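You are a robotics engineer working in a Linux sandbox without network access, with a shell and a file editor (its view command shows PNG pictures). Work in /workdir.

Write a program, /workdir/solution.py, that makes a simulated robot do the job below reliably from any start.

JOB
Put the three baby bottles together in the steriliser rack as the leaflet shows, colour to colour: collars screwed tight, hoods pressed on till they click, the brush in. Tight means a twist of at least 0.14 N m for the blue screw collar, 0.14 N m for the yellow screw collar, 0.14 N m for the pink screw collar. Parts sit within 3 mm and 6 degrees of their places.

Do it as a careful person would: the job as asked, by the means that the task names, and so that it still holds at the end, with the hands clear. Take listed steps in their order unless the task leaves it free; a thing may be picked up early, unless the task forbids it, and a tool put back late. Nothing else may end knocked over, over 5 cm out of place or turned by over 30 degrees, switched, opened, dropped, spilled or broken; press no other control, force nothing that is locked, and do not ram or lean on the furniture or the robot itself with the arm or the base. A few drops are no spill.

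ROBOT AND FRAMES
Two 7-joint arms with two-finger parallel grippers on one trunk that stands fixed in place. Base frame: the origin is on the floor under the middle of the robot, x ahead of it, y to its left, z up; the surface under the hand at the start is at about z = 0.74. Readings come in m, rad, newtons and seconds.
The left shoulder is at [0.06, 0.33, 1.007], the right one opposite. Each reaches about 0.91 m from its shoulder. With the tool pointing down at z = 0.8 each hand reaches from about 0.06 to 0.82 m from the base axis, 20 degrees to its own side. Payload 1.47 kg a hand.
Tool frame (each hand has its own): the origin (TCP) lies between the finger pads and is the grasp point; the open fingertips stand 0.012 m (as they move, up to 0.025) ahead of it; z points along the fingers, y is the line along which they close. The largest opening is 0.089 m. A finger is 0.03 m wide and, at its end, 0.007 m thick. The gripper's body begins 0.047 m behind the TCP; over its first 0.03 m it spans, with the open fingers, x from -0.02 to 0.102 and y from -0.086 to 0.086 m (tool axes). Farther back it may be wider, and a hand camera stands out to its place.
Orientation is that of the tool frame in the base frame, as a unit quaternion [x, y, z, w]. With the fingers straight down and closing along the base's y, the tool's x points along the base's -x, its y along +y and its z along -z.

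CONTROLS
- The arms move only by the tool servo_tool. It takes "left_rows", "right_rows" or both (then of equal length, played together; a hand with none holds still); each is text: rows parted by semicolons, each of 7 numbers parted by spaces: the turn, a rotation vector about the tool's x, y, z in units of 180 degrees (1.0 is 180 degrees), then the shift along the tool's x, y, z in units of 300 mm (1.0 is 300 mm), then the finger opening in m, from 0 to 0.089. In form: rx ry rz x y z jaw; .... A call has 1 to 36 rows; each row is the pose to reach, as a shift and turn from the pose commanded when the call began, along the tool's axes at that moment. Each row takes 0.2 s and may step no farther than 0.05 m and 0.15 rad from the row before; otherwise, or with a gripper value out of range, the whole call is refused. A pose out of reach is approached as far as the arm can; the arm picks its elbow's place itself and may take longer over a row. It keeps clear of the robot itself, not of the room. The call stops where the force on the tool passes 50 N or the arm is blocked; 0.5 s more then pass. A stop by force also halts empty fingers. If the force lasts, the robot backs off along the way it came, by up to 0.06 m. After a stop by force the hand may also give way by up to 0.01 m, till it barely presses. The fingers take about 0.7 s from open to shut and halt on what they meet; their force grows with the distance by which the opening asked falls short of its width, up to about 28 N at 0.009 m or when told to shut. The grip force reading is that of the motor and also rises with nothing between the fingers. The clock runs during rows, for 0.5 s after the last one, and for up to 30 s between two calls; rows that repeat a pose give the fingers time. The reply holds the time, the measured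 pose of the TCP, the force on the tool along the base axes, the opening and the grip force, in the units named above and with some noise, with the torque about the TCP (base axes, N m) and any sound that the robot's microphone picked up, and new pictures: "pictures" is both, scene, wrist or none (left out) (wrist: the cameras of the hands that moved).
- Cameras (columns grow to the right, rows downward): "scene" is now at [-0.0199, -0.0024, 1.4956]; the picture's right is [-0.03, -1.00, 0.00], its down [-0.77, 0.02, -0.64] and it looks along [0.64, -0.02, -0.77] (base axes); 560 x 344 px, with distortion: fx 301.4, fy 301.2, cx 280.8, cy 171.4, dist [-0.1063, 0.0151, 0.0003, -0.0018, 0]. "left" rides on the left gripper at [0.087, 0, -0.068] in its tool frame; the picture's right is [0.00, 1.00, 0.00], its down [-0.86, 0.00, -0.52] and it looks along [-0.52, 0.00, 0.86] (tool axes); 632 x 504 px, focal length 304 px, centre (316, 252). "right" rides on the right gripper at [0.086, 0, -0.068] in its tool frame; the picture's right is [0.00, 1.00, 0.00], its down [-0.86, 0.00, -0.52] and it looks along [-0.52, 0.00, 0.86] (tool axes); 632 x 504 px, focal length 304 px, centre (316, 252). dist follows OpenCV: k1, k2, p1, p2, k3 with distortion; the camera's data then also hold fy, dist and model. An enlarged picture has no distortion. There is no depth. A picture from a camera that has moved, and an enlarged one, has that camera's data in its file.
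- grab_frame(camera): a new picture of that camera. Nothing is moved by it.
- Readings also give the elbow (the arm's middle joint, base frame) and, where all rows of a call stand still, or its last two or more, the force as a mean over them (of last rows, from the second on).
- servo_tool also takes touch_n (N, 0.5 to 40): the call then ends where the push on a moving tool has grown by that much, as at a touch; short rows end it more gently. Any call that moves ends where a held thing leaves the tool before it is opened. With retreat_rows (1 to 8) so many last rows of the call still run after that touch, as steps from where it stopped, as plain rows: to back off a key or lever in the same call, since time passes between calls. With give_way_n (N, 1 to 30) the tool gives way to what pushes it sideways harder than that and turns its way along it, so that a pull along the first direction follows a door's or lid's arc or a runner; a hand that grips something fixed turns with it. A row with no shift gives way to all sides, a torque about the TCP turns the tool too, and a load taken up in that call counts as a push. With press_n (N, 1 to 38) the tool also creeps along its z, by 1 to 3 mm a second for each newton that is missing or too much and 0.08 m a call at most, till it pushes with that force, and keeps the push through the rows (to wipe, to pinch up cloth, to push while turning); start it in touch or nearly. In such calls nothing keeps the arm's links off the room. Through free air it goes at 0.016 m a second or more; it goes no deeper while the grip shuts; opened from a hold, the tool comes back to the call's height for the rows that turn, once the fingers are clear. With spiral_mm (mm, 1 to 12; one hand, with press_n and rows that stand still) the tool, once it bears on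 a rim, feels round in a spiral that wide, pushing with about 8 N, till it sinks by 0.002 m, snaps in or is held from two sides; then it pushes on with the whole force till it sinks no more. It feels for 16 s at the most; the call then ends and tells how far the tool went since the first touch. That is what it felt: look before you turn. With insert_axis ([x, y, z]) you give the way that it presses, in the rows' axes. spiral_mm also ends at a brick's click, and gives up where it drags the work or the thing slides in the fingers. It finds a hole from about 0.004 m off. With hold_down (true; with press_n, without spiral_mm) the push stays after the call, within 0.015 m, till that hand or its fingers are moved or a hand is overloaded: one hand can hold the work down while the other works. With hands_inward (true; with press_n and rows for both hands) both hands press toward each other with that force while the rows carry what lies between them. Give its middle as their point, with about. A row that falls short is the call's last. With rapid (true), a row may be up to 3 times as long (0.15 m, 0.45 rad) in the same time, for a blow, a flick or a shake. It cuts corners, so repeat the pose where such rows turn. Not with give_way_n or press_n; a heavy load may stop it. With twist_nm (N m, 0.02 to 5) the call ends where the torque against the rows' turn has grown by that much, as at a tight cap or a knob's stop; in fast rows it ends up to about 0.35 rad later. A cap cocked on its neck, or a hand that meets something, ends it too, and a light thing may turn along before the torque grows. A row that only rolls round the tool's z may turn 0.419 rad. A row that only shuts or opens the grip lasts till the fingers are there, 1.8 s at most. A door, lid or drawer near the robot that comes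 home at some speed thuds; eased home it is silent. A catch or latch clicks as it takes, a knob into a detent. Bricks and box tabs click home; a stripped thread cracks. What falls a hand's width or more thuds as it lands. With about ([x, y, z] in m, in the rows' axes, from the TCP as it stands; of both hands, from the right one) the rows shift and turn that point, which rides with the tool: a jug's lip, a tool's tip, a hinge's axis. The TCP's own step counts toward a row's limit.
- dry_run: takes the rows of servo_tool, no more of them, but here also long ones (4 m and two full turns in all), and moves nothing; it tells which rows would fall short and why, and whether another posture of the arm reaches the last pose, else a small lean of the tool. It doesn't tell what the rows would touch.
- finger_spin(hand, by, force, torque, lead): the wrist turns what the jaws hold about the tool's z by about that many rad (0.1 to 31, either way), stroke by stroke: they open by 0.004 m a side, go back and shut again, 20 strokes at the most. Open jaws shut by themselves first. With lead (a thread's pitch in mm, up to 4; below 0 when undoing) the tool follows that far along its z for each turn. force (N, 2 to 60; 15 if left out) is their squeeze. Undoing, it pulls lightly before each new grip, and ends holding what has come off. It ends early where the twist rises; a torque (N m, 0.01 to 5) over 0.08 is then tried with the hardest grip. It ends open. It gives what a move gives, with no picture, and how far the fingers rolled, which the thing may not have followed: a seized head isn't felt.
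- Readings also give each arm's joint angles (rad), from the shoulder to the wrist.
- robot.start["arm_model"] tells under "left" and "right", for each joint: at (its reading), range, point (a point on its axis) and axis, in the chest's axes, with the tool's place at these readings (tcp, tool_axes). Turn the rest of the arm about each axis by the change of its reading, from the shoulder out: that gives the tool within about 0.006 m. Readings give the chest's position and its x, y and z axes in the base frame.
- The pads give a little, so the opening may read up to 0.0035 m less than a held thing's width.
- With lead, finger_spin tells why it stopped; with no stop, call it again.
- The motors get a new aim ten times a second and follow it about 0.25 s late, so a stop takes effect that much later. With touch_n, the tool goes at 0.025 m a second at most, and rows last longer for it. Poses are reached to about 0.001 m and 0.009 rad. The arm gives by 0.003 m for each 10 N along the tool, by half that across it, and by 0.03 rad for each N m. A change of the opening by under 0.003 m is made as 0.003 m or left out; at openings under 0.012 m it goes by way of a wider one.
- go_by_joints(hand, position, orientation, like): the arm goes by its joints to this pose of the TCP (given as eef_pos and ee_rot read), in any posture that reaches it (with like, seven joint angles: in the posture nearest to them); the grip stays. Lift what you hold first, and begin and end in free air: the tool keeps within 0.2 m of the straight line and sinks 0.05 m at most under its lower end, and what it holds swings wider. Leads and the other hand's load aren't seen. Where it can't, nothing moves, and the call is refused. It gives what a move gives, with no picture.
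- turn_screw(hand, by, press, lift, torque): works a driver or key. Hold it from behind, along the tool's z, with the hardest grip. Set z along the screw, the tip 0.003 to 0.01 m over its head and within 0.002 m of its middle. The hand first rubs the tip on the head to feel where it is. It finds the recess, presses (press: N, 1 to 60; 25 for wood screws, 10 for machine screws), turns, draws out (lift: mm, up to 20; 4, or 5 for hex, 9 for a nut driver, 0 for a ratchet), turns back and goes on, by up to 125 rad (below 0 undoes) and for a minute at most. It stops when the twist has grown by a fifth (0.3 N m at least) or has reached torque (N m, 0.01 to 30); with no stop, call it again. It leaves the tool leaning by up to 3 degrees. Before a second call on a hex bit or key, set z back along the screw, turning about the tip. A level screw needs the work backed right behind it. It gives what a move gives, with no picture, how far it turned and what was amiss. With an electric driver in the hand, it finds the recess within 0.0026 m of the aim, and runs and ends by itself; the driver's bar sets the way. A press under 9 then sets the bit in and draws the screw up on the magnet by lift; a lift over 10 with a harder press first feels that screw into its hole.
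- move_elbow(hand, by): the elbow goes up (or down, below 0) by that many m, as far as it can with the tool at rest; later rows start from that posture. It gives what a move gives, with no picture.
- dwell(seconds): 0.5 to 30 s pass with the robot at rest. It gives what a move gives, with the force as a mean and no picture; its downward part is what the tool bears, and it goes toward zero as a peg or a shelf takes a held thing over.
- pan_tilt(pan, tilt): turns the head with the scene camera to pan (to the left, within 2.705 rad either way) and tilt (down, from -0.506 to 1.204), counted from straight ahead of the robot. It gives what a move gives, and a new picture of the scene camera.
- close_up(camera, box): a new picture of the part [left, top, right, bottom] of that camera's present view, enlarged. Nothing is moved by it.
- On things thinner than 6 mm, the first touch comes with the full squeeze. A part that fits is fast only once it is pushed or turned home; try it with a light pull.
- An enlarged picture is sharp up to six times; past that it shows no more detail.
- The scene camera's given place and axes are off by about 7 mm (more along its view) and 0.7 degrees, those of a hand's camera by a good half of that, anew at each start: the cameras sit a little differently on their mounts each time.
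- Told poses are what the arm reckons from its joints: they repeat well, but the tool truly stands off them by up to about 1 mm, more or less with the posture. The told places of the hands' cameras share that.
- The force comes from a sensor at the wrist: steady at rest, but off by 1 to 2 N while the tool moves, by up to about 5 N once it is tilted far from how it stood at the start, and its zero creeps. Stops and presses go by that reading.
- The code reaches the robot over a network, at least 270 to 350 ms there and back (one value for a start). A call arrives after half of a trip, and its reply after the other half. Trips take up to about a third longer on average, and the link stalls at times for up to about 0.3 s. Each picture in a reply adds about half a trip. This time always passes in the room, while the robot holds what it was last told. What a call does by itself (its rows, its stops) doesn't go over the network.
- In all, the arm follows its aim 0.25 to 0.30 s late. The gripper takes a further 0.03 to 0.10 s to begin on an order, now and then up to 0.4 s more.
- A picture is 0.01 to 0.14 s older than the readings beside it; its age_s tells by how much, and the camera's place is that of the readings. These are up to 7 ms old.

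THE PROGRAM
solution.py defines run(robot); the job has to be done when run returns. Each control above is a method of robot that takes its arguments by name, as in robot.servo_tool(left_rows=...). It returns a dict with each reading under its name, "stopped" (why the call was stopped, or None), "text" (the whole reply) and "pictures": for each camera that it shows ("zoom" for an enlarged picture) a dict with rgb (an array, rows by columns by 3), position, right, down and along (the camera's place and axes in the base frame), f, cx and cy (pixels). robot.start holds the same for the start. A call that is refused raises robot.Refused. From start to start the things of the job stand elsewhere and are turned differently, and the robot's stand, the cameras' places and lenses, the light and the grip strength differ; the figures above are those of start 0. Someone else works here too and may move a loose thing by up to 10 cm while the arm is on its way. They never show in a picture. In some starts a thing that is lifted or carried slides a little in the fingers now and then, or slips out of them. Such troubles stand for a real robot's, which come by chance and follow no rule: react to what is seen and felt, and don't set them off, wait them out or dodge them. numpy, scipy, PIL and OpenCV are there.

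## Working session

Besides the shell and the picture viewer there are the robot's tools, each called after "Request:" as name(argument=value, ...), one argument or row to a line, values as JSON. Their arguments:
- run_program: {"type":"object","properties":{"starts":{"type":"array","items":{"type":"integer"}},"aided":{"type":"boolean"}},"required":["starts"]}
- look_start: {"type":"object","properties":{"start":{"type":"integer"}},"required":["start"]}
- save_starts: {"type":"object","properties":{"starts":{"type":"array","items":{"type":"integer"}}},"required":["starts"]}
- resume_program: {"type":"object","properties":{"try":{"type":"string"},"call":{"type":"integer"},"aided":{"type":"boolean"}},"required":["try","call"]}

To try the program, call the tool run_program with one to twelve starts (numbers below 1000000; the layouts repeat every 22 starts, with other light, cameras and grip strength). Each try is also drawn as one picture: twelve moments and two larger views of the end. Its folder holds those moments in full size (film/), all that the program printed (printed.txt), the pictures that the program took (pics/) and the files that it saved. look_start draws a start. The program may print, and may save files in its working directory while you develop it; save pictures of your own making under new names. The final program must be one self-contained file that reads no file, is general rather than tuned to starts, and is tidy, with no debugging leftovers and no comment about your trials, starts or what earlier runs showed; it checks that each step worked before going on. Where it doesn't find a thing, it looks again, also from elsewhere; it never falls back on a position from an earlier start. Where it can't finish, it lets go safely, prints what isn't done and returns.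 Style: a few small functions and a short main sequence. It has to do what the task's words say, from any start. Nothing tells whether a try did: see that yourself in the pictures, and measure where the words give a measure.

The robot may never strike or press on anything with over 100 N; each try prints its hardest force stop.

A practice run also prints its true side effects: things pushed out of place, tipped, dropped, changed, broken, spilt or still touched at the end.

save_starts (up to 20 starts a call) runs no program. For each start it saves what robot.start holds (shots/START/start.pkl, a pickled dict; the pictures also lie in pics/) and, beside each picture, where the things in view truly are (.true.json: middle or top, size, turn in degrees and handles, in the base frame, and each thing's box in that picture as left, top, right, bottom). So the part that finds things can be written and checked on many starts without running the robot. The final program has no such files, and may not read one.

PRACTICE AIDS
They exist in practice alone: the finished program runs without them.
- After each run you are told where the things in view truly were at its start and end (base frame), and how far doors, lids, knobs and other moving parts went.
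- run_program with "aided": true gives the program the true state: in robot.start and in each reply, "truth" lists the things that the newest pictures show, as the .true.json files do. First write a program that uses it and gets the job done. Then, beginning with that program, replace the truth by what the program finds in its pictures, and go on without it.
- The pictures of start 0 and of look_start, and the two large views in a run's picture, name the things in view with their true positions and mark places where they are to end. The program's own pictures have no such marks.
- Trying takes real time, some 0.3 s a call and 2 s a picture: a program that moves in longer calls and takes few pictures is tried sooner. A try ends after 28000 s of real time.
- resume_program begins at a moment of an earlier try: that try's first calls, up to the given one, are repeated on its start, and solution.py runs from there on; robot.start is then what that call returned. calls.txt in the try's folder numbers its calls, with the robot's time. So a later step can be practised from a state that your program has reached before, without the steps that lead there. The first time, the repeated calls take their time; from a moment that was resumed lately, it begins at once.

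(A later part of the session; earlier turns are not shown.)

```bash
cd /workdir; cat src/e_plan.py
```

```text
# ---------------------------------------------------------------- planning

# Where each kind can be gripped, in mm: the width there, the height on its axis, how far the fingertips pass that
# point and how far a slanted finger keeps toward the top; then a cost for the less secure places.
HOLDS = {'brush': [(22, 92, 14, 0, 0), (16, 55, 10, 0, .3)],
         'bottle': [(55, 72, 15, 0, 0), (40, 105, 7, 0, .8), (55, 25, 12, 0, .3)],
         'vent': [(40, 60.5, 8, 0, 0), (40, 60.5, 8, 10, .1), (40, 60.5, 5.5, 0, .3), (40, 60.5, 5.5, 10, .5),
                  (40, 60.5, 5.5, -10, .5), (17, 72.5, 6, 11, .8)],
         'teat': [(30, 14, 5, 11, 0), (11, 37, 5, 0, 1)],
         'collar': [(52, 13, 9, 0, 0), (52, 16, 6, 0, .3), (52, 7, 6, 0, .6)],
         'hood': [(49, 15, 10, 0, 0), (49, 19, 6, 0, .3)]}
STEADYING = [(55, 58, 12, 0, 0), (55, 68, 12, 0, 0)]
SETTLING, TURNING, PRESSING = HOLDS['vent'][-1:], HOLDS['collar'][:1], [(0, 43, 0, 0, 0)]
# The last stretch over which a part is twisted as it goes into its seat.
TWISTS = {'brush': .022, 'bottle': .033, 'collar': .018, 'hood': .013}
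GAP, TILT, SPINS, SLANTS = .005, 1.75, np.arange(24) * np.pi / 12, np.r_[0:181:15, 97]
Grasp = namedtuple('Grasp', 'pose width cost')
Way = namedtuple('Way', 'cost hand grasp tool joints')
NO_WAY = Way(np.inf, None, None, None, None)


def clearance(tools, boxes, obstacles):
    """For each tool pose, the distance from the boxes to the nearest of the balls, up to 3 cm."""
    least = np.full(len(tools), .03)
    obstacles = obstacles[norm(obstacles[:, :3] - tools[:, :3, 3].mean(0), axis=1) < .45 + np.ptp(tools[:, :3, 3], axis=0).sum() / 2]
    local, reach = (obstacles[:, :3] - tools[:, None, :3, 3]) @ tools[:, :3, :3], obstacles[:, 3:] + .03
    i, j = np.nonzero(((local > boxes[:, 0].min(0) - reach) & (local < boxes[:, 1].max(0) + reach)).all(2))
    out = np.maximum(boxes[:, 0] - local[i, j, None], local[i, j, None] - boxes[:, 1])
    np.minimum.at(least, i, (norm(np.maximum(out, 0), axis=2) + np.minimum(out.max(2), 0)).min(1) - obstacles[j, 3])
    return least


def sweep(width, gap):
    """The space that the gripper needs to come up to a part and close on it."""
    return gripper_boxes(width, gap) - [[0, 0, .08], [0, 0, 0]]


def hover(tool):
    return moved(backed(tool, .08), UP * .04)


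def cloud(parts):
    return balls(np.vstack([np.zeros((0, 3))] + [part.points for part in parts]), 0)


def grasps(part, holds=None, slants=SLANTS):
    """The tool poses in the part's frame that close on it at the holds, slanted from its axis by so many degrees."""
    found, own = [], cloud([part.at(np.eye(4))])
    for (*lengths, cost), slant, flip in itertools.product(holds or HOLDS[part.kind], slants, (0, np.pi)):
        width, height, depth, aside = np.divide(lengths, 1000)
        pose = pointing(UP * height, 0, slant) @ frame(p=[aside * np.sin(np.radians(slant)), 0, depth - fingertip(width)])
        if (slant % 180 or not flip) and clearance(spun(pose, flip)[None], sweep(width, 0), own)[0] > -.0015:
            blind = norm((spun(pose, flip) @ CAMERA)[:2, 3]) < .06
            found.append(Grasp(spun(pose, flip), width, cost + .4 * blind))
    return found


def surroundings(scene, things):
    """Balls that stand for the things, the leaflet, the edges of the board and the rack, and the robot's trunk."""
    rims = [carry(pose, wireframe([np.array([[*-half, -.001], [*half, 0]])], .012))
            for pose, half in ((scene.board, BOARD), (scene.rack @ frame(p=X * .022), PLATE))]
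    return np.vstack([cloud(things), balls(np.vstack(rims), 0), balls(scene.leaflet, .008),
                      balls(np.linspace(UP * .7, UP * 1.6, 15), .06)])


def room(scene, tools, boxes, obstacles):
    """The clearance of the boxes at each tool pose from the obstacles, the ground and the wall."""
    points = corners(boxes) @ tools[:, :3, :3].transpose(0, 2, 1) + tools[:, None, :3, 3]
    least = np.minimum(points[..., 2] - scene.ground(points), WALL - carry(inv(scene.board), points)[..., 1]).min(1)
    if (above := least > -.005).any():
        least[above] = np.minimum(least[above], clearance(tools[above], boxes, obstacles))
    return least


def elbow_room(scene, hand, joints, obstacles):
    """The clearance of the arm in each posture from the obstacles, the ground and the wall."""
    links = hand.links(joints)
    centres = links[..., :3]
    gaps = np.minimum(centres[..., 2] - scene.ground(centres, .04), WALL - carry(inv(scene.board), centres)[..., 1])
    for radius in np.unique(obstacles[:, 3]):
        tree = KDTree(obstacles[obstacles[:, 3] == radius, :3])
        gaps = np.minimum(gaps, tree.query(centres, distance_upper_bound=.3)[0] - radius)
    return (gaps - links[..., 3]).min(1)


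def effort(scene, hand, tools, obstacles):
    """The postures for the tool poses and the strain of coming to them from above; infinite where the arm cannot."""
    joints, strains = hand.solve(tools)
    above, reached = hand.approach(np.array([hover(tool) for tool in tools]), joints)
    clear = np.minimum(*(elbow_room(scene, hand, each, obstacles) for each in (joints, above))) > 0
    return joints, np.where(reached & clear & (np.abs(above - joints).max(1) < .8), np.maximum(strains, strain(above)), np.inf)


def ways(scene, hand, part, options, beside=None, twisting=False, apart=-.002):
    """For each grasp and each spin about the part's axis, the way for the hand to hold the part where it is.

    Ways that are blocked or out of reach cost infinity; a hand that carries the part already is allowed a little more.
    beside is the other arm's body, if that isn't at rest. apart is how far the fingers keep from the part's stack.
    """
    own, rest = scene.things(part)
    if beside is None:
        beside = hand.other.body(hand.other.rest, hand.other.posture(hand.other.rest), WIDE) + [0, 0, 0, .04]
    obstacles, own = np.vstack([surroundings(scene, rest), beside]), cloud(own)
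    pose = part.pose if np.sin(lean(part.pose)) < .1 else stance(part.pose[:3, 3], lean(part.pose), np.arctan2(*part.pose[1::-1, 2]))
    tools = np.array([spun(pose, spin) for spin in SPINS]) @ np.array([grasp.pose for grasp in options])[:, None]
    rooms = np.array([np.minimum(room(scene, row, boxes, obstacles), 3 * (clearance(row, boxes, own) - apart))
                      for row, boxes in zip(tools, (sweep(grasp.width, GAP) for grasp in options))])
    tilts = np.pi - lean(tools)
    costs, joints = np.full(rooms.shape, np.inf), np.zeros((*rooms.shape, 7))
    free = (rooms > .001 - .004 * bool(hand.held)) & (tilts < TILT + .2 * bool(hand.held))
    if free.any():
        joints[free], costs[free] = effort(scene, hand, tools[free], obstacles)
    costs += tilts ** 2 + 2 * np.clip(1 - rooms / .012, 0, 1) ** 2 + [[grasp.cost] for grasp in options]
    if twisting:
        costs = np.max([np.roll(costs, shift, 1) for shift in (-1, 0, 1)], 0)
    costs += .08 * np.abs(joints - hand.joints).max(-1)
    costs += sum(norm((tools - tool) * [1, 1, 1, 10], axis=(2, 3)) < .5 for tool in scene.tried)
    return [[Way(cost, hand, grasp, *way) for cost, *way in zip(*row)] for grasp, *row in zip(options, costs, tools, joints)]


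def cheapest(options):
    """The way or plan that costs least."""
    return min(options, key=lambda option: option[0], default=NO_WAY)


def placings(scene, hand, goal, options):
    """For each grasp, the best way to hold a part at the goal."""
    return [cheapest(row) for row in ways(scene, hand, goal, options, twisting=goal.kind in TWISTS and goal.flat)]


def plan_move(scene, rig, part, goal):
    """The best way to take the part so that the same grasp can hold it at the goal, at the cost of both."""
    options, plans = grasps(part), []
    for hand in rig.hands:
        takes = [take for take in map(cheapest, ways(scene, hand, part, options, apart=.001)) if take.cost < np.inf]
        puts = placings(scene.without([part]), hand, goal, [take.grasp for take in takes]) if takes else []
        plans += [take._replace(cost=take.cost + put.cost) for take, put in zip(takes, puts)]
    return cheapest(plans)


def resting_places(scene, part):
    """The part on free places away from the rack: upright if it can stand, or lying with its top toward the robot."""
    places = carry(scene.board, list(itertools.product((-.24, -.08, .02), (-.32, -.24, .24, .32), [0])))
    places = [place for place in sorted(places, key=lambda place: norm(place - part.middle))
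              if all(norm((place - thing.middle)[:2]) > .1 for thing in scene.things(part)[1])]
    lying = min((rest[0] for rest in RESTS[part.kind]), key=lambda tilt: abs(tilt - 90))
    attitudes = [(0, 0)] * (part.kind != 'vent') + [(lying, heading) for heading in (180, 120, 240, 60, 300)]
    for attitude, place in itertools.product(attitudes, places[:3]):
        goal = part.at(stance(place, *np.radians(attitude)) @ frame(p=-UP * part.shape.height / 2))
        yield goal.at(moved(goal.pose, -UP * scene.gap(goal)))


def plan_shift(scene, rig, part, seat=None):
    """A way to take the part and a place to lay it down; given a seat, one from which it can be taken there."""
    if min(cheapest(sum(ways(scene, hand, part, grasps(part)), [])).cost for hand in rig.hands) < np.inf:
        for goal in resting_places(scene, part):
            way = plan_move(scene, rig, part, goal)
            if way.cost < np.inf and (not seat or plan_move(scene.without([part]), rig, goal, seat).cost < np.inf):
                return way, goal
    return NO_WAY, None


def hindrance(scene, plan, places, spare=None):
    """A loose part near the places, other than the spare one, that keeps plan(scene) from finding a way, or None."""
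    near = sorted(scene.without([spare]).loose, key=lambda part: norm(part.middle - places, axis=1).min())[:4]
    return next((part for n, part in enumerate(near, 1) if plan(scene.without(near[:n]))[0] < np.inf), None)


def plan_screwing(scene, rig, slot):
    """The way to steady the bottle, the way to grip its collar with the other hand, and the angle of a stroke."""
    bottle, collar, plans = scene.seat('bottle', slot), scene.seat('collar', slot), []
    for holder in rig.hands:
        rows = ways(scene, holder, bottle, grasps(bottle, STEADYING, (56, 64, 72, 80)))
        for hold in (way for row in rows for way in sorted(row, key=lambda way: way.cost)[:2] if way.cost < np.inf):
            beside = holder.body(hold.tool, hold.joints, hold.grasp.width)
            turns = ways(scene, holder.other, collar, grasps(collar, TURNING, [0]), beside)[0]
            for start, count in itertools.product(range(len(SPINS)), (3, 4, 5, 6, 7)):
                cost = hold.cost + max(turns[start - i].cost for i in range(count + 1)) + 16 / count
                plans.append((cost, hold, turns[start], SPINS[count]))
    return cheapest([*plans, (np.inf, None, None, 0)])


def lifted(hand, pose, level):
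    """The pose raised to the level, and drawn toward the shoulder by as much as that would stretch the arm."""
    wrist, rise = backed(pose, WRIST)[:3, 3] - hand.shoulder, max(level - pose[2, 3], 0)
    radius = np.sqrt(max(norm(wrist) - rise / 4, .64) ** 2 - (wrist[2] + rise) ** 2)
    return moved(pose, [*wrist[:2] * min(radius / norm(wrist[:2]) - 1, 0), rise])


def swing_room(scene, hand, start, end, obstacles):
    """The room to spare in a swing of the joints, which must also pass over every loose part wherever it may be."""
    joints = np.linspace(start, end, 19)
    path, boxes = hand.forward(joints)[0], hand.boxes()
    points, chord = path[:, :3, 3], np.linspace(*path[[0, -1], :3, 3], 19)
    return min((path[:, 2, :3] @ corners(boxes).T + points[:, 2:]).min() - scene.canopy(),
               room(scene, path, boxes, obstacles).min(), elbow_room(scene, hand, joints, obstacles).min() + .01,
               points[:, 2].min() - chord[:, 2].min() + .06, .2 - norm(points - chord, axis=1).max())


def plan_swings(scene, hand, goal, posture):
    """Poses and postures from over the hand to over the goal: the fewest and lowest that leave room to spare."""
    other, plans = hand.other, []
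    obstacles = np.vstack([surroundings(scene, scene.things()[1]), other.body(other.pose, other.joints, other.width)])
    lowest = min(hand.aim[2, 3], goal[2, 3])
    for count, level in itertools.product((2, 3, 4), np.arange(lowest, max(lowest + .01, 1.15), .025)):
        ends = np.array([lifted(hand, pose, level) for pose in (hand.aim, goal)])
        seeds = np.linspace(*hand.approach(ends, np.array([hand.joints, posture]))[0], count)
        poses = hand.forward(seeds)[0]
        poses[:, :3, 3], poses[[0, -1]] = np.linspace(*ends[:, :3, 3], count), ends
        postures, reached = hand.approach(poses, seeds)
        if reached[1:].all():
            spare = min(swing_room(scene, hand, *leg, obstacles) for leg in zip(postures, postures[1:]))
            plans.append((spare, poses, postures))
            if spare > .02:
                break
    if not plans:
        raise Trouble(f'the {hand.name} arm finds no way')
    return best(plans)[0][1:]
```

```bash
cd /workdir; cat src/f_steps.py
```

```text
# ---------------------------------------------------------------- moving and looking

TOUCH = 6  # the force that ends a guarded move
# Where the left and the right hand look from in a survey: x, y, z, yaw and pitch.
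STATIONS = [((.55, .24, 1.03, -90, 0), (.55, -.14, 1.03, 90, 0)), ((.62, .45, 1., 0, 30), (.58, -.06, 1., 0, 30)),
            ((.6, .18, 1., 0, 30), (.63, -.34, 1., 0, 30)), ((.56, .08, 1.07, 0, 5), (.55, -.36, 1.03, 0, 10)),
            ((.46, .36, 1., 0, 10), (.46, -.24, 1., 0, 10)), ((.44, .22, 1., -15, 40), (.44, -.1, 1., 15, 40))]
SHIFTS = np.array([[0, 0, 0], [-.04, .04, .03], [.02, -.05, .05], [-.08, 0, .08]])


def survey(scene, rig, attempt, views=()):
    """Looks the table over with both hands, from other places at each attempt."""
    views, shift = list(views), SHIFTS[attempt % len(SHIFTS)]
    for hand in rig.hands:
        hand.jaw = WIDE
    for station in STATIONS:
        goals = [pointing(place[:3] + shift, *place[3:]) for place in station]
        rig.play({hand: hand.beeline(goal) for hand, goal in zip(rig.hands, goals)}, look=True)
        views += [hand.view() for hand in rig.hands]
    if not scene.update(views):
        raise Trouble('the rack is not to be seen')
    for hand in rig.hands:
        hand.rest[1, 3] = np.clip(scene.board[1, 3] + .41 * hand.side, -.52, .52)


def travel(scene, hand, goal, posture, look=False):
    """Takes the hand over all that stands between to the goal, in a posture like the given one.

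    Where the arm will not go by its joints, as with some loads, the tool is led along the same path.
    """
    if not close(hand.aim, goal, .08, .2):
        poses, postures = plan_swings(scene, hand, goal, posture)
        if not close(hand.aim, poses[0], .001, .01):
            hand.move(poses[0])
        by_joints = True
        for start, end, pose in zip(postures, postures[1:], poses[1:]):
            if not (by_joints := by_joints and hand.swing(pose, end)):
                hand.move(*hand.route(start, end, pose))
    if look or not close(hand.aim, goal, .002, .02):
        hand.move(goal, look=look)
    if not close(hand.pose, goal, .01, .08):
        raise Trouble(f'the {hand.name} hand falls short')


def park(scene, hand):
    if not close(hand.aim, hand.rest, .02, .2):
        travel(scene, hand, hand.rest, hand.posture(hand.rest))


def creep(hand, *goals, look=False):
    """Moves slowly where nothing should be touched."""
    if hand.move(*goals, look=look, touch_n=TOUCH):
        raise Trouble(f'something is in the way of the {hand.name} hand')


def view_of(scene, hand):
    """The hand's newest picture, with all that may hide something in it."""
    view = hand.view().among(scene.things()[1], hand.pose[:3, 3])
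    view.screens.append((hand.other.pose, gripper_boxes(hand.other.width)))
    if hand.held:
        view.things.append(hand.held.at(view.tool @ hand.held.pose))
    return view


def sight(parts, views, doubt, unseen=0):
    """The motion that takes the parts to where the views show them; the last view must not speak against it.

    unseen is the agreement that counts if next to nothing of them is in sight.
    """
    motion = track(parts, views, doubt)[1]
    found = [part.at(motion @ part.pose) for part in parts]
    if min(agreement(found, views, unseen), agreement(found, views[-1:], 1)) < LIKELY:
        raise Trouble(f'the {parts[0].name} is not where it was')
    return motion


def measure(hand, doubt=HELD):
    """Finds how the carried part sits in the fingers, which squash it if it is soft, and whether it has slipped."""
    view, squash = hand.view(), hand.width / hand.span
    if squash < .5:
        hand.held = None
        raise Trouble(f'the {hand.origin.name} has slipped out')
    shaped = view.tool @ np.diag([1, squash if hand.held.kind in SOFT else 1, 1, 1])
    guesses = [(LIKELY, hand.held.pose), (agreement([hand.held.at(shaped @ hand.held.pose)], [view]), hand.held.pose)]
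    for each, tilt, penalty in (doubt, 0, 0), (SLIPPED, 0, .05), (SLIPPED, -.2, .06), (SLIPPED, .2, .06):
        pose = frame(turn(Y * tilt)) @ hand.held.pose
        score, motion = track([hand.held.at(shaped @ pose)], [view], each, view.tool)
        guesses.append((score - penalty, inv(view.tool) @ motion @ view.tool @ pose))
    hand.held = hand.held.at(best(guesses)[0][1])


# ---------------------------------------------------------------- taking and putting

# How far over their seats these parts may stop when held by their wide ends; they drop in when let go.
SHORT = {'vent': .02, 'teat': .017}
NUDGES = .0015 * np.array([0 * X, X, -X, Y, -Y])


def reach(scene, way, part, doubt):
    """Brings the fingers to the part, steering by two looks at it, and returns the part as it was seen."""
    hand, grasp, views = way.hand, inv(part.pose) @ way.tool, []
    scene.tried.append(way.tool)
    hand.span, hand.jaw = way.grasp.width, way.grasp.width and way.grasp.width + 2 * GAP
    above, aside = hover(way.tool), way.tool[:3, 1] * .085
    aside *= np.sign(aside @ (hand.shoulder - above[:3, 3])) * part.end_on((above @ CAMERA)[:3, 3])
    travel(scene, hand, moved(above, aside), way.joints, look=True)
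    views.append(view_of(scene, hand))
    part = part.at(sight([part], views, doubt) @ part.pose)
    if aside.any():
        hand.move(hover(part.pose @ grasp))
    hand.engaged = True
    creep(hand, backed(part.pose @ grasp, .045), look=True)
    views.append(view_of(scene, hand))
    part = scene.settled(part.at(sight([part], views, doubt) @ part.pose), views[-1].eye)
    if hand.move(backed(part.pose @ grasp, .04), part.pose @ grasp, touch_n=TOUCH):
        if not close(hand.pose, part.pose @ grasp, .005, .1):
            raise Trouble(f'the fingers cannot get at the {part.name}')
        hand.move(backed(hand.aim, .002))
    return part


def grab(scene, way, part, doubt):
    """Closes the fingers on the part and returns it in the tool frame."""
    hand, part = way.hand, reach(scene, way, part, doubt)
    hand.grip(0)
    if not .6 * hand.span < hand.width < hand.span + .004:
        raise Trouble(f'the fingers missed the {part.name}')
    return part.at(inv(hand.pose) @ part.pose)


def draw_back(hand):
    """Takes the fingers back and up, or straight up if the arm is too short for that, ending with a picture."""
    hand.held, hand.engaged, goal = None, False, hover(hand.aim)
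    hand.move(goal, stride=.02, look=True)
    if not close(hand.pose, goal, .03, .3):
        hand.move(moved(hand.aim, UP * .08), stride=.02, look=True)


def let_go(hand):
    hand.grip(min(max(hand.span, hand.width) + 2 * GAP, WIDE))
    draw_back(hand)


def take(scene, way, part):
    hand = way.hand
    park(scene, hand.other)
    hand.held, hand.origin = grab(scene, way, part, STANDING if part.flat else RESTING), part
    scene.loose = [other for other in scene.loose if other is not part]
    hand.move(moved(hand.aim, UP * .05), stride=.02, look=True)
    measure(hand, HELD if part.flat else SLIPPED)


def holding(scene, hand, goal):
    """The best way to hold the carried part at the goal."""
    options = [Grasp(inv(spun(hand.held.pose, spin)), hand.span, 0) for spin in SPINS[:6] / 6]
    return feasible(cheapest(placings(scene, hand, goal, options)), goal)


def aligned(tool, held, goal):
    """The tool pose nearest to this one that brings the carried part onto the goal's axis and foot."""
    axes = (tool @ held.pose)[:3, :3]
    return frame(turn(np.cross(axes[:, 2], goal[:3, 2])) @ axes, goal[:3, 3]) @ inv(held.pose)


def line_up(scene, way, seat, slot, rise):
    """Steers the carried part to just over the stack by two looks, and returns the tool pose for the seat."""
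    hand, tool, views = way.hand, way.tool, []
    travel(scene, hand, moved(backed(tool, .045), UP * (rise + .03)), way.joints, look=True)
    for last in (False, True):
        measure(hand)
        views.append(view_of(scene, hand))
        scene.move_rack(sight(scene.landmarks(), views, STACKED, unseen=1))
        if slot in SLOTS and agreement(scene.stack(slot)[-1:], views, 1) < GONE:
            raise Trouble(f'the {seat.name} has nothing to go onto')
        tool = aligned(tool, hand.held, scene.seat(seat.kind, slot).pose)
        creep(hand, moved(tool, UP * rise), look=not last)
    return tool


def sink(hand, tool, held, twist):
    """Lowers the held part till it bears, twisting to and fro over the last stretch; tells how far short it stops."""
    goal, heights = tool @ held.pose, np.arange(twist, -.0041, -.0015) if twist else [-.004]
    swings = itertools.cycle(np.array([0, 1, 2, 1, 0, -1, -2, -1]) * (.135 if twist else 0))
    hand.move(*[moved(spun(goal, swing), UP * height) @ inv(held.pose) for height, swing in zip(heights, swings)], touch_n=TOUCH)
    return (hand.pose - tool)[2, 3]


def put(scene, hand, kind, slot):
    """Sets the carried part into its seat and lets go."""
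    seat = scene.seat(kind, slot)
    way = holding(scene, hand, seat)
    scene.tried.append(way.tool)
    rise = max(part.top for part in scene.stack(slot)) - seat.pose[2, 3] + .01
    short = SHORT.get(kind, .004) if hand.span > .02 else .004
    for nudge in NUDGES:
        tool = line_up(scene, way, seat, slot, rise)
        if sink(hand, moved(tool, nudge), hand.held, TWISTS.get(kind, 0)) < short:
            scene.done.add((kind, slot))
            return let_go(hand)
        hand.move(moved(hand.aim, UP * (rise - (hand.aim - tool)[2, 3])), stride=.01)
    raise Trouble(f'the {seat.name} does not go in')


def set_down(scene, hand, goal):
    """Lowers the carried part onto the table at the goal, or else on a free place, and lets go."""
    for goal in itertools.chain([] if scene.slot_under(goal.middle) else [goal], resting_places(scene, goal)):
        with contextlib.suppress(Trouble):
            way = holding(scene, hand, goal)
            travel(scene, hand, moved(way.tool, UP * .05), way.joints)
            break
    if hand.held:
        hand.move(moved(hand.aim, -UP * (scene.gap(hand.held.at(hand.aim @ hand.held.pose)) + .004)), touch_n=TOUCH)
        scene.loose.append(hand.held.at(hand.pose @ hand.held.pose))
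    let_go(hand)


def shift(scene, rig, part, seat=None):
    """Moves a loose part to a free place, from where it can be taken to the seat if one is given; the job starts anew."""
    way, goal = plan_shift(scene, rig, part, seat)
    take(scene, feasible(way, part), part)
    set_down(scene, way.hand, goal)
    raise Trouble(f'the {part.name} had to be moved first')


def from_above(scene, rig, part, holds):
    """The best way to come straight down on a seated part, once the other hand is parked."""
    rows = [ways(scene, hand, part, grasps(part, holds, [0]), twisting=True)[0] for hand in rig.hands]
    way = feasible(cheapest(sum(rows, [])), part)
    park(scene, way.hand.other)
    return way


def settle(scene, rig, slot):
    """Twists a vent home by its stem, since one that has dropped in may stick askew; returns the hand that did so."""
    vent = scene.seat('vent', slot)
    way = from_above(scene, rig, vent, SETTLING)
    held = grab(scene, way, vent, STACKED)
    sink(way.hand, way.hand.aim, held, .006)
    let_go(way.hand)
    return way.hand


def inspect(scene, hand, kind, slot):
    """Checks in the hand's newest picture that the job just done has left its part in place."""
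    scene.check_stack(slot, [view_of(scene, hand)])
    if (kind, slot) not in scene.done:
        raise Trouble('the part does not sit in its place')


def feasible(way, part):
    if way.cost == np.inf:
        raise Trouble(f'there is no way to handle the {part.name}')
    return way


# ---------------------------------------------------------------- the steps of the leaflet

TIGHT, MOST_TURNS = .22, 3.5  # the twist aimed at in N m, and more turns than a collar ever needs


def assemble(scene, rig, kind, slot):
    """Brings a loose part to its seat. If no one grasp will do, a part in the way or the part itself is moved first."""
    seat, snaps = scene.seat(kind, slot), rig.snaps
    parts = [part for part in scene.loose if part.name == seat.name]
    parts = [part for part in parts if scene.slot_under(part.middle) == slot] or parts
    if not parts:
        raise Trouble(f'no {seat.name} is to be seen')
    way, part = min(((plan_move(scene, rig, part, seat), part) for part in parts), key=lambda plan: plan[0].cost)
    if way.cost == np.inf:
        other = hindrance(scene, lambda scene: plan_move(scene, rig, part, seat), [part.middle, seat.middle], part)
        shift(scene, rig, *([other] if other else [part, seat]))
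    hand = way.hand
    take(scene, way, part)
    put(scene, hand, kind, slot)
    if kind == 'vent':
        hand = settle(scene, rig, slot)
    if kind == 'hood' and rig.snaps > snaps:
        scene.done.add(('pressing', slot))
    inspect(scene, hand, kind, slot)


def threaded(tool, angle):
    """The pose of a tool that points down, once it has turned with a collar by the angle."""
    return moved(spun(tool, angle), -UP * PITCH * angle / (2 * np.pi))


def stroke(hand, angle):
    """Grips the collar and turns it by the angle at most; tells whether it got tight.

    A stop by twist turns the tool back a little, so the turn goes on in short plain steps once the collar resists.
    """
    start, zero, twist, careful = hand.aim, hand.read('moment')[2], 0, 0
    hand.grip(0)
    if abs(hand.width - hand.span) > .004:
        raise Trouble('the fingers missed the collar')
    while twist < TIGHT and (left := angle - rotvec(inv(start) @ hand.aim)[2]) > .03:
        if careful or twist > .06:
            hand.move(threaded(hand.aim, .07))
            twist, careful = hand.read('moment')[2] - zero, max(careful - 1, 0)
        else:
            careful = 2 * hand.move(threaded(hand.aim, left), swing=.13, twist_nm=.08)
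    return twist >= TIGHT


def screw(scene, rig, slot):
    """Tightens a collar stroke by stroke while the other hand steadies the bottle."""
    bottle, collar = scene.seat('bottle', slot), scene.seat('collar', slot)
    cost, hold, way, angle = plan_screwing(scene, rig, slot)
    if cost == np.inf and (other := hindrance(scene, lambda scene: plan_screwing(scene, rig, slot), [bottle.middle - X * .1])):
        shift(scene, rig, other)
    hand = feasible(way if cost < np.inf else NO_WAY, collar).hand
    park(scene, hand)
    grab(scene, hold, bottle, STACKED)
    reach(scene, way, collar, STACKED)
    start = hand.aim
    for turned in np.arange(angle, MOST_TURNS * 2 * np.pi, angle):
        if stroke(hand, angle):
            break
        hand.grip(hand.span + 2 * GAP)
        hand.move(moved(start, -UP * min(THREAD, PITCH * turned / (2 * np.pi))))
    else:
        raise Trouble(f'the {collar.name} does not get tight')
    scene.done.add(('screwing', slot))
    let_go(hand)
    inspect(scene, hand, 'screwing', slot)
    park(scene, hand)
    let_go(hold.hand)


def press(scene, rig, slot):
    """Pushes a hood down with the shut fingers till it is heard to snap on."""
    hood, snaps = scene.seat('hood', slot), rig.snaps
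    way = from_above(scene, rig, hood, PRESSING)
    reach(scene, way, hood, STACKED)
    for force in (24, 32):
        if rig.snaps == snaps:
            way.hand.move(way.hand.aim, wait=14, press_n=force)
    draw_back(way.hand)
    if rig.snaps == snaps:
        raise Trouble(f'the {hood.name} does not click')
    scene.done.add(('pressing', slot))
    inspect(scene, way.hand, 'pressing', slot)


def withdraw(scene, rig):
    """Frees both hands, the empty and the upper one first, and parks them."""
    for hand in sorted(rig.hands, key=lambda hand: (bool(hand.held), -hand.aim[2, 3])):
        if hand.held:
            set_down(scene, hand, hand.origin)
        elif hand.engaged:
            let_go(hand)
        park(scene, hand)


def next_job(scene, failures):
    """The job to do now: of the leaflet's first unfinished step, the one that has failed least."""
    left = [job for job in JOBS if job not in scene.done]
    return min((job for job in left if job[0] == left[0][0]), key=failures.count, default=None)


def perform(scene, rig, kind, slot):
    if kind == 'screwing':
        screw(scene, rig, slot)
    elif kind == 'pressing':
        press(scene, rig, slot)
    else:
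        assemble(scene, rig, kind, slot)


def run(robot):
    """Does the jobs in turn. The table is surveyed at first, after each trouble, and at last to check the work."""
    rig, scene, failures = Rig(robot), Scene(), []
    views = [hand.view() for hand in rig.hands]
    for attempt in range(20):
        job = next_job(scene, failures)
        if failures.count(job) == 5:
            break
        try:
            if scene.rack is not None:
                withdraw(scene, rig)
            survey(scene, rig, attempt, [] if attempt else views)
            if not next_job(scene, failures):
                break
            while job := next_job(scene, failures):
                perform(scene, rig, *job)
                scene.tried.clear()
        except Trouble as trouble:
            print(f'{job}: {trouble}')
            failures.append(job)
    if scene.rack is not None:
        with contextlib.suppress(Trouble):
            withdraw(scene, rig)
    print('Not done:', ', '.join(f'{kind} ({slot})' for kind, slot in JOBS if (kind, slot) not in scene.done) or 'nothing')
```

```bash
cd /workdir; cat dev/mock.py src/spy.py src/dbg.py sm t3; nproc; free -g
```

```text
class Mock:
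    Refused=KeyError
    def __init__(s,n):
        s.start=start(n); s.st=dict(s.start); s.rows=0; s.calls=0; s.turned=0
    def go_by_joints(s,hand,position,orientation,like):
        s.calls+=1; s.st=dict(s.st); s.st['text']=''; s.st['stopped']=None
        s.st[hand+'_eef_pos']=position; s.st[hand+'_ee_rot']=orientation; s.st[hand+'_joint angles']=like; return s.st
    def servo_tool(s,**k):
        s.calls+=1; s.st=dict(s.st); s.st['text']='heard: snap' if 'press_n' in k else ''; s.st['stopped']=None
        for h in RIG.hands:
            if h.name+'_rows' in k:
                R=np.array([r.split() for r in k[h.name+'_rows'].split(';')],float); s.rows+=len(R); assert len(R)<=36
                Ts=[np.eye(4)]+[frame(turn(r[:3]*np.pi),r[3:6]*.3) for r in R]
                for a,b in zip(Ts,Ts[1:]): assert close(a,b,.05,.15),'step'
                assert 0<=R[-1,6]<=.089
                T=h.pose@Ts[-1]; q,ok=h.approach(T[None],h.joints[None])
                if len(R)>12 and 'touch_n' not in k and 'press_n' not in k: q,ok=h.posture(T)[None],[True]
                if not ok[0]: OUT.append(f'!UNREACHED {T[:3,3]} {np.round(q[0],1)}')
                s.st[h.name+'_eef_pos']=T[:3,3].tolist(); s.st[h.name+'_ee_rot']=Rotation.from_matrix(T[:3,:3]).as_quat().tolist(); s.st[h.name+'_joint angles']=q[0].tolist()
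                s.st[h.name+'_grip_width']=R[-1,6] or h.span
        return s.st
_R=Rig.__init__
def _r(self,robot):
    global RIG; _R(self,robot); RIG=self
Rig.__init__=_r
class MV:
    def __init__(s,h): s.tool=h.pose; s.screens=[]; s.things=[]; s.eye=(h.pose@CAMERA)[:3,3]
    def among(s,*a): return s
Hand.view=lambda h:MV(h)
def track(*a): return .9,np.eye(4)
def agreement(*a): return .9
def inspect(*a): pass
def stroke(hand,angle):
    hand.grip(0); hand.move(threaded(hand.aim,angle)); return True
def upd(self,views):
    if self.rack is None: self.__dict__.update(MAKE(S).__dict__)
    return True
Scene.update=upd
MAKE=globals().get('MAKE',load_scene)
_f=feasible
def feasible(w,p):
    w=_f(w,p)
    if VERBOSE: OUT.append(f"{p.kind[:2]}{w.hand.name[0]}{w.grasp.width*1000:.0f}:{w.cost:.1f}/{180-np.degrees(lean(w.tool)):.0f}{'NEG' if w.joints[5]<0 else ''}")
    elif w.cost>3.5: OUT.append(f"{p.kind[:2]}:{w.cost:.1f}")
    return w
_ps=plan_swings
def plan_swings(scene,hand,goal,posture):
    t=time.time(); poses,post=_ps(scene,hand,goal,posture); o=hand.other
    if not len(poses): OUT.append('!NOSWING'); return poses,post
    obs=np.vstack([surroundings(scene,scene.things()[1]),o.body(o.pose,o.joints,o.width)])
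    spare=min(swing_room(scene,hand,*leg,obs) for leg in zip(post,post[1:])); SW.append((len(poses)-1,spare,time.time()-t,poses[0][2,3]-hand.aim[2,3],poses[-1][2,3]-goal[2,3]))
    if spare<.02: OUT.append(f'[spare {spare*1000:.0f} legs {len(poses)-1} z {poses[0][2,3]:.2f} {hand.name[0]} {hand.held.kind if hand.held else ""}]')
    return poses,post
VERBOSE=globals().get('VERBOSE')
for S in SS:
    OUT=[]; SW=[]; t0=time.time(); m=Mock(S); run(m); SW=np.array(SW)
    print(S,f'{time.time()-t0:.0f}s rows {m.rows} calls {m.calls} swings {len(SW)} legs {np.bincount(SW[:,0].astype(int))[1:]} t {SW[:,2].sum():.0f} lift {SW[:,3].max():.2f} {SW[:,4].max():.2f}',' '.join(OUT),flush=True)


# ================= development only
import glob, os, pickle, time, traceback
np.set_printoptions(precision=4, suppress=True, linewidth=200)
class Spy:
    def __init__(s, robot):
        s.r, s.n, s.start, s.Refused, s.last, s.truth = robot, 0, robot.start, robot.Refused, robot.start, {}
        s.log = open('trace.txt', 'w'); s.t0 = time.time()
    def __getattr__(s, name):
        def f(**k):
            try: r = getattr(s.r, name)(**k)
            except s.Refused as e:
                s.log.write(f"    REFUSED {name} { {a: np.round(b, 3).tolist() for a, b in k.items() if a in ('position', 'orientation', 'like')} } {str(e)[:400]}\n"); raise
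            s.n += 1; s.last = r
            extra = ' | '.join(l for l in r['text'].split('\n') if 'joints allow' not in l and not l.startswith(('left_', 'right_', 'clock', 'chest', 'head', 'truth')))
            hs = [h for h in ('left', 'right') if h + '_rows' in k or k.get('hand') == h]
            a = {x: (v.count(';') + 1 if x.endswith('rows') else v) for x, v in k.items() if x not in ('position', 'orientation', 'like') and v != 'none'}
            if 'like' in k and np.abs(np.subtract(k['like'], r[k['hand'] + '_joint angles'])).max() > .5: extra += f" OFFPOSTURE like={np.round(k['like'], 2).tolist()}"
            s.log.write(f"#{s.n} t={r['clock']} real={time.time()-s.t0:.0f} {name[:5]} {a} " + ' '.join(f"p={r[h+'_eef_pos']} F={r[h+'_ft_force']} M={r[h+'_moment']} w={r[h+'_grip_width']} g={r[h+'_finger_force']} q={np.round(r[h+'_joint angles'],2).tolist()}" for h in hs) + f" {extra[:260]}\n"); s.log.flush()
            return r
        return f
SPY = None; RESUME = None; FITS = 0; STOP = globals().get('STOP')
def say(*a):
    SPY.log.write('    ' + ' '.join(map(str, a)) + '\n'); SPY.log.flush()
_View = View.__init__
def _view(self, picture, tcp, width, mount, gains):
    _View(self, picture, tcp, width, mount, gains)
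    os.makedirs('v', exist_ok=True); self.file = os.path.abspath(f"v/{SPY.n:04d}_{int(abs(tcp[1])*1e4)}.pkl")
    self.truth = SPY.last.get('truth')
    pickle.dump(({**picture, 'rgb': cv2.imencode('.png', picture['rgb'])[1]}, tcp, width, mount, gains, self.truth), open(self.file, 'wb'))
View.__init__ = _view
KINDS = {'bottle': 'bottle', 'collar': 'collar', 'hood': 'hood', 'tube': 'vent', 'teat': 'teat', 'brush': 'brush'}
def versus(part, truth):
    T = [t for t in truth or [] if KINDS.get(t['name'].split()[-1]) == part.kind]
    if not T: return ''
    t = min(T, key=lambda t: norm(part.middle - t['centre']))
    return f"err={np.round((part.middle - t['centre'])*1000,1)} tilt {np.degrees(lean(part.pose)):.1f}/{t.get('tilt')}"
_track = track
def track(parts, views, doubt, about=None):
    global FITS
    score, motion = _track(parts, views, doubt, about); FITS += 1; p = parts[len(parts) // 2]; q = p.at(motion @ p.pose)
    pickle.dump(([tuple(x) for x in parts], [(v.file, v.screens, [tuple(t) for t in v.things]) for v in views], doubt, about, motion, score), open(f'v/fit{FITS:03d}.pkl', 'wb'))
    SPY.log.write(f"      fit{FITS} {'held ' if about is not None else ''}{p.name} n={len(views)} was={agreement(parts, views):.2f} score={score:.2f} d={np.round((q.middle-p.middle)*1000,1)} rot={np.degrees(norm(np.cross(p.pose[:3,2],q.pose[:3,2]))):.1f} {versus(q, views[-1].truth) if views else ''}\n")
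    return score, motion
_Rig = Rig.__init__
def _rig(self, robot):
    if RESUME is None: return _Rig(self, robot)
    class R: start = RESUME['start']
    _Rig(self, R); self.robot, self.state = robot, robot.start
    for h, d in zip(self.hands, RESUME['hands']): h.__dict__.update(d)
Rig.__init__ = _rig
_survey = survey; _perform = perform; _run = run; _withdraw = withdraw
def survey(scene, rig, attempt, *a):
    global RESUME
    if attempt > globals().get('MOST', 99) and len(scene.done) < len(JOBS): raise SystemExit
    if RESUME is not None and not RESUME.get('used'):
        RESUME['used'] = True; scene.board, scene.rack, scene.leaflet, scene.done, L = RESUME['scene']; scene.loose = [Part(*p) for p in L]
        for hand in rig.hands: hand.rest[1, 3] = np.clip(scene.board[1, 3] + .41 * hand.side, -.52, .52)
        return
    _survey(scene, rig, attempt, *a)
    say(f'survey #{SPY.n} rack', scene.rack[:3, 3], len(scene.loose), 'loose;', len(scene.done), 'done')
    for p in scene.loose: SPY.log.write(f'      {p.name} {p.middle} tilt {np.degrees(lean(p.pose)):.0f}\n')
def perform(scene, rig, kind, slot):
    pickle.dump(dict(start=RESUME['start'] if RESUME else SPY.start, n=SPY.n, clock=rig.state['clock'], pos=rig.state['left_eef_pos'] + rig.state['right_eef_pos'],
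                     scene=(scene.board, scene.rack, scene.leaflet, set(scene.done), [tuple(p) for p in scene.loose]),
                     hands=[dict(aim=h.aim, jaw=h.jaw, span=h.span, engaged=h.engaged) for h in rig.hands]), open(f'ck_{SPY.n:04d}.pkl', 'wb'))
    if STOP and kind == STOP: raise SystemExit
    say(f"== {kind} {slot} #{SPY.n} t={rig.state['clock']} real={time.time()-SPY.t0:.0f}")
    try: _perform(scene, rig, kind, slot)
    except Trouble as t:
        SPY.log.write(f'    TROUBLE {t}\n' + ''.join(traceback.format_tb(t.__traceback__)[-3:])); raise
_feasible = feasible
def feasible(way, part):
    w = _feasible(way, part)
    SPY.log.write(f'      way {w.hand.name} cost={w.cost:.1f} w={w.grasp.width:.3f} slant={180-np.degrees(lean(w.grasp.pose)):.0f} tilt={180-np.degrees(lean(w.tool)):.0f} p={w.tool[:3,3]} q={np.round(w.joints,2)}\n')
    return w
def run(robot):
    global SPY, RESUME
    SPY = Spy(robot)
    if robot.start['clock'] > 1:
        s = robot.start
        for f in sorted(glob.glob('/workdir/runs/*/ck_*.pkl'), key=os.path.getmtime)[::-1]:
            c = pickle.load(open(f, 'rb'))
            if abs(c['clock'] - s['clock']) < .5 and np.abs(np.subtract(c['pos'], s['left_eef_pos'] + s['right_eef_pos'])).max() < .002: RESUME = c; break
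        SPY.n = RESUME['n']; print('resumed', f)
        s['pictures'] = {**RESUME['start']['pictures'], **(s.get('pictures') or {})}
    try: _run(SPY)
    except SystemExit: pass
    print(f'real {time.time()-SPY.t0:.0f} s, sim {SPY.last["clock"]} s')
import json,pickle,time
from PIL import Image
np.set_printoptions(precision=4, suppress=True, linewidth=200)
def start(s): return pickle.load(open(f'/workdir/shots/{s}/start.pkl','rb'))
def calib(st): return {h:(find_mount(st['pictures'][h],st[h+'_grip_width']),white_balance(st['pictures'][h]['rgb'])) for h in('left','right')}
def load_log(run):
    st=start(run.split('start')[1]); C=calib(st); V={}
    for p in pickle.load(open(f'/workdir/runs/{run}/log.pkl','rb')):
        h=p['hand']; s=p['state']
        if h!='scene': V[p['name']]=View(p,s[h+'_eef_pos'],s[h+'_grip_width'],*C[h]); V[p['name']].state=s
    for h in C: V['s'+h[0]]=View(st['pictures'][h],st[h+'_eef_pos'],st[h+'_grip_width'],*C[h])
    return V
def truth(s):
    th={}
    for c in ('scene','left','right'):
        for t in json.load(open(f'/workdir/shots/{s%22}/pics/000_{c}.true.json'))['things']: th[(t['name'],tuple(t['centre']))]=t
    return list(th.values())
KIND={'bottle':'bottle','collar':'collar','hood':'hood','tube':'vent','teat':'teat','brush':'brush','rack':'rack'}
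def kc(t):
    w=t['name'].split(); k=KIND.get(w[-1],'other')
    return k,(w[0] if k in('bottle','collar','hood') else 'orange' if k=='teat' else 'teal')
def draw(view,items,k=1,gamma=0.8,crop=None):
    im=(255*np.clip(view.rgb,0,1)**gamma).astype(np.uint8); im=cv2.resize(im,None,fx=k,fy=k,interpolation=cv2.INTER_CUBIC)
    for e in edges(items,[view],.002):
        for u,f,m in zip(view.pixel(e.points),e.found,e.miss): cv2.circle(im,tuple(((u*k-.5)*16).astype(int)),16,(255,255,255) if f and abs(m)<max(1/e.scale,.0007) else (255,0,0),-1,cv2.LINE_AA,4)
    if crop:
        c=(view.pixel(items[0].middle)*k).astype(int); im=np.pad(im,((crop,crop),(crop,crop),(0,0))); c=np.clip(c,0,view.size*k); im=im[c[1]:c[1]+2*crop,c[0]:c[0]+2*crop]
    return im
def sheet(ims,cols,name='/workdir/v.png',scale=1):
    h=max(i.shape[0] for i in ims); w=max(i.shape[1] for i in ims); M=np.zeros((h*((len(ims)+cols-1)//cols),w*cols,3),np.uint8)
    for k,i in enumerate(ims): M[h*(k//cols):h*(k//cols)+i.shape[0],w*(k%cols):w*(k%cols)+i.shape[1]]=i
    if scale!=1: M=cv2.resize(M,None,fx=scale,fy=scale,interpolation=cv2.INTER_AREA)
    Image.fromarray(M).save(name)
SURVEYS=[0,1,2,3,5,10,12,13,15,18,19,21]
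class FakeRobot:
    def __init__(s,n): s.start=start(n)
def load_scene(s):
    sc=Scene(); sc.board,sc.rack,sc.leaflet,L=pickle.load(open(f'/workdir/dev/scene{s}.pkl','rb')); sc.loose=[Part(*p) for p in L]; return sc
def wtxt(sc,w,part):
    r=room(sc,w.tool[None],sweep(w.grasp.width,GAP),surroundings(sc,sc.things(part)[1]))[0]
    return f"{np.degrees(np.pi-lean(w.tool)):.0f}/{r*1000:.0f}"
def upto(s,job):
    sc=load_scene(s); rig=Rig(FakeRobot(s))
    for h in rig.hands: h.rest[1,3]=np.clip(sc.board[1,3]+.41*h.side,-.52,.52)
    for h in rig.hands: rig.state[h.name+'_joint angles']=h.posture(h.rest)
    for j in JOBS[:JOBS.index(job)]: sc.done.add(j)
    gone={k for k,_ in JOBS if all(j in sc.done for j in JOBS if j[0]==k)}
    sc.loose=[p for p in sc.loose if p.kind not in gone]; return sc,rig
def why(sc,hand,part,G,beside=None):
    own,rest=sc.things(part)
    if beside is None: beside=hand.other.body(hand.other.rest,hand.other.posture(hand.other.rest),WIDE)+[0,0,0,.04]
    obs=np.vstack([surroundings(sc,rest),beside])
    for g in G:
        tools=np.array([spun(part.pose,a)@g.pose for a in SPINS]); B=sweep(g.width,GAP)
        r=room(sc,tools,B,obs); gr=room(sc,tools,B,obs[:0]); o=clearance(tools,B,cloud(own)); q,ok=hand.solve(tools); ok=ok<np.inf; q2,ok2=hand.approach(np.array([hover(t) for t in tools]),q); ok2&=strain(q2)<np.inf; jump=np.abs(q2-q).max(1)>.8; ac=elbow_room(sc,hand,q,obs)>0; ac2=elbow_room(sc,hand,q2,obs)>0
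        txt=''.join('_' if gr[i]<.001 else 'x' if r[i]<.001 else 'o' if o[i]<-.001 else 't' if np.pi-lean(tools[i])>TILT else 'r' if not ok[i] else 'h' if not ok2[i] else 'j' if jump[i] else 'a' if not ac[i] else 'A' if not ac2[i] else str(min(9,int(r[i]*1000))) for i in range(24))
        if set(txt)!={'_'}: print(hand.name[0],f'{g.width*1000:.0f} h{g.pose[2,3]*1000:.0f} {180-np.degrees(lean(g.pose)):4.0f} {"top" if g.pose[2,0]>=0 else "bot"}',txt)
def load_view(f,screens=None,things=()):
    p,tcp,w,m,g,tr=pickle.load(open(f,'rb')); v=View({**p,'rgb':cv2.imdecode(p['rgb'],1)},tcp,w,m,g); v.truth=tr
    if screens: v.screens=screens
    v.things=[Part(*t) for t in things]
    return v
def load_fit(run,n):
    P,V,doubt,about,motion,score=pickle.load(open(f'/workdir/runs/{run}/v/fit{n:03d}.pkl','rb'))
    return [Part(*p) for p in P],[load_view(*v) for v in V],doubt,about,motion,score
def show_fits(run,ns,cols=4,scale=.6):
    ims=[]
    for n in ns:
        P,V,doubt,about,motion,score=load_fit(run,n); im=draw(V[-1],[p.at(motion@p.pose) for p in P])
        cv2.putText(im,f'{n} {P[0].name} {score:.2f}',(5,28),0,1,(0,0,0),4); cv2.putText(im,f'{n} {P[0].name} {score:.2f}',(5,28),0,1,(255,255,0),2); ims.append(im)
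    sheet(ims,cols,scale=scale)
def load_ck(run,n):
    c=pickle.load(open(f'/workdir/runs/{run}/ck_{n:04d}.pkl','rb')); sc=Scene(); sc.board,sc.rack,sc.leaflet,sc.done,L=c['scene']; sc.loose=[Part(*p) for p in L]
    class R: start=c['start']
    rig=Rig(R); rig.state=dict(rig.state)
    for h,d in zip(rig.hands,c['hands']):
        h.rest[1,3]=np.clip(sc.board[1,3]+.41*h.side,-.52,.52); h.__dict__.update(d); rig.state[h.name+'_joint angles']=h.posture(h.aim)
        rig.state[h.name+'_eef_pos']=h.aim[:3,3]; rig.state[h.name+'_ee_rot']=Rotation.from_matrix(h.aim[:3,:3]).as_quat()
    return sc,rig
#!/bin/bash
# sm RUNPREFIX : summary of the tries of a run
for d in runs/$1*; do echo "--- $d refused $(grep -c REFUSED $d/trace.txt) offposture $(grep -c OFFPOSTURE $d/trace.txt) OOR $(grep -c 'out of reach' $d/trace.txt)"; awk '/^#/{n=$1} /TROUBLE/{print n, $0}' $d/trace.txt | tr -s ' '; grep -v "^==\|^survey\|^('" $d/printed.txt | tail -3; done
#!/bin/bash
# t3 run from to [width]: compact trace with fits (first of each group of held fits), no joints
awk -v a=$2 -v b=$3 '/^#/{n=substr($1,2)+0} n>=a&&n<=b' runs/$1/trace.txt | grep "^#\|fit[0-9]\|way [lr]\|TROUBLE\|==\|survey\|REFUSED" | grep -v "left_rows.*right_rows" | sed -E "s/ M=\[[^]]*\]//g; s/ g=[0-9.]+//g; s/ t=[0-9.]+ real=[0-9]+//; s/ +/ /g; s/, /,/g; s/'//g; s/servo //; s/(l|r)[a-z]*_rows: /\1/; s/pictures: wrist/pic/; s/touch_n: /T/; s/the force on the tool changed.*/TOUCH/; s/ \((left|right) hand\)//; s/ q=\[[^]]*\]//; s/hand: //; s/(REFUSED).*/\1/" | awk '/fit[0-9]+ held/{n++; if(n%4!=1) next} 1' | cut -c1-${4:-140}
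2
               total        used        free      shared  buff/cache   available
Mem:               3           0           3           0           0           3
Swap:              0           0           0
```

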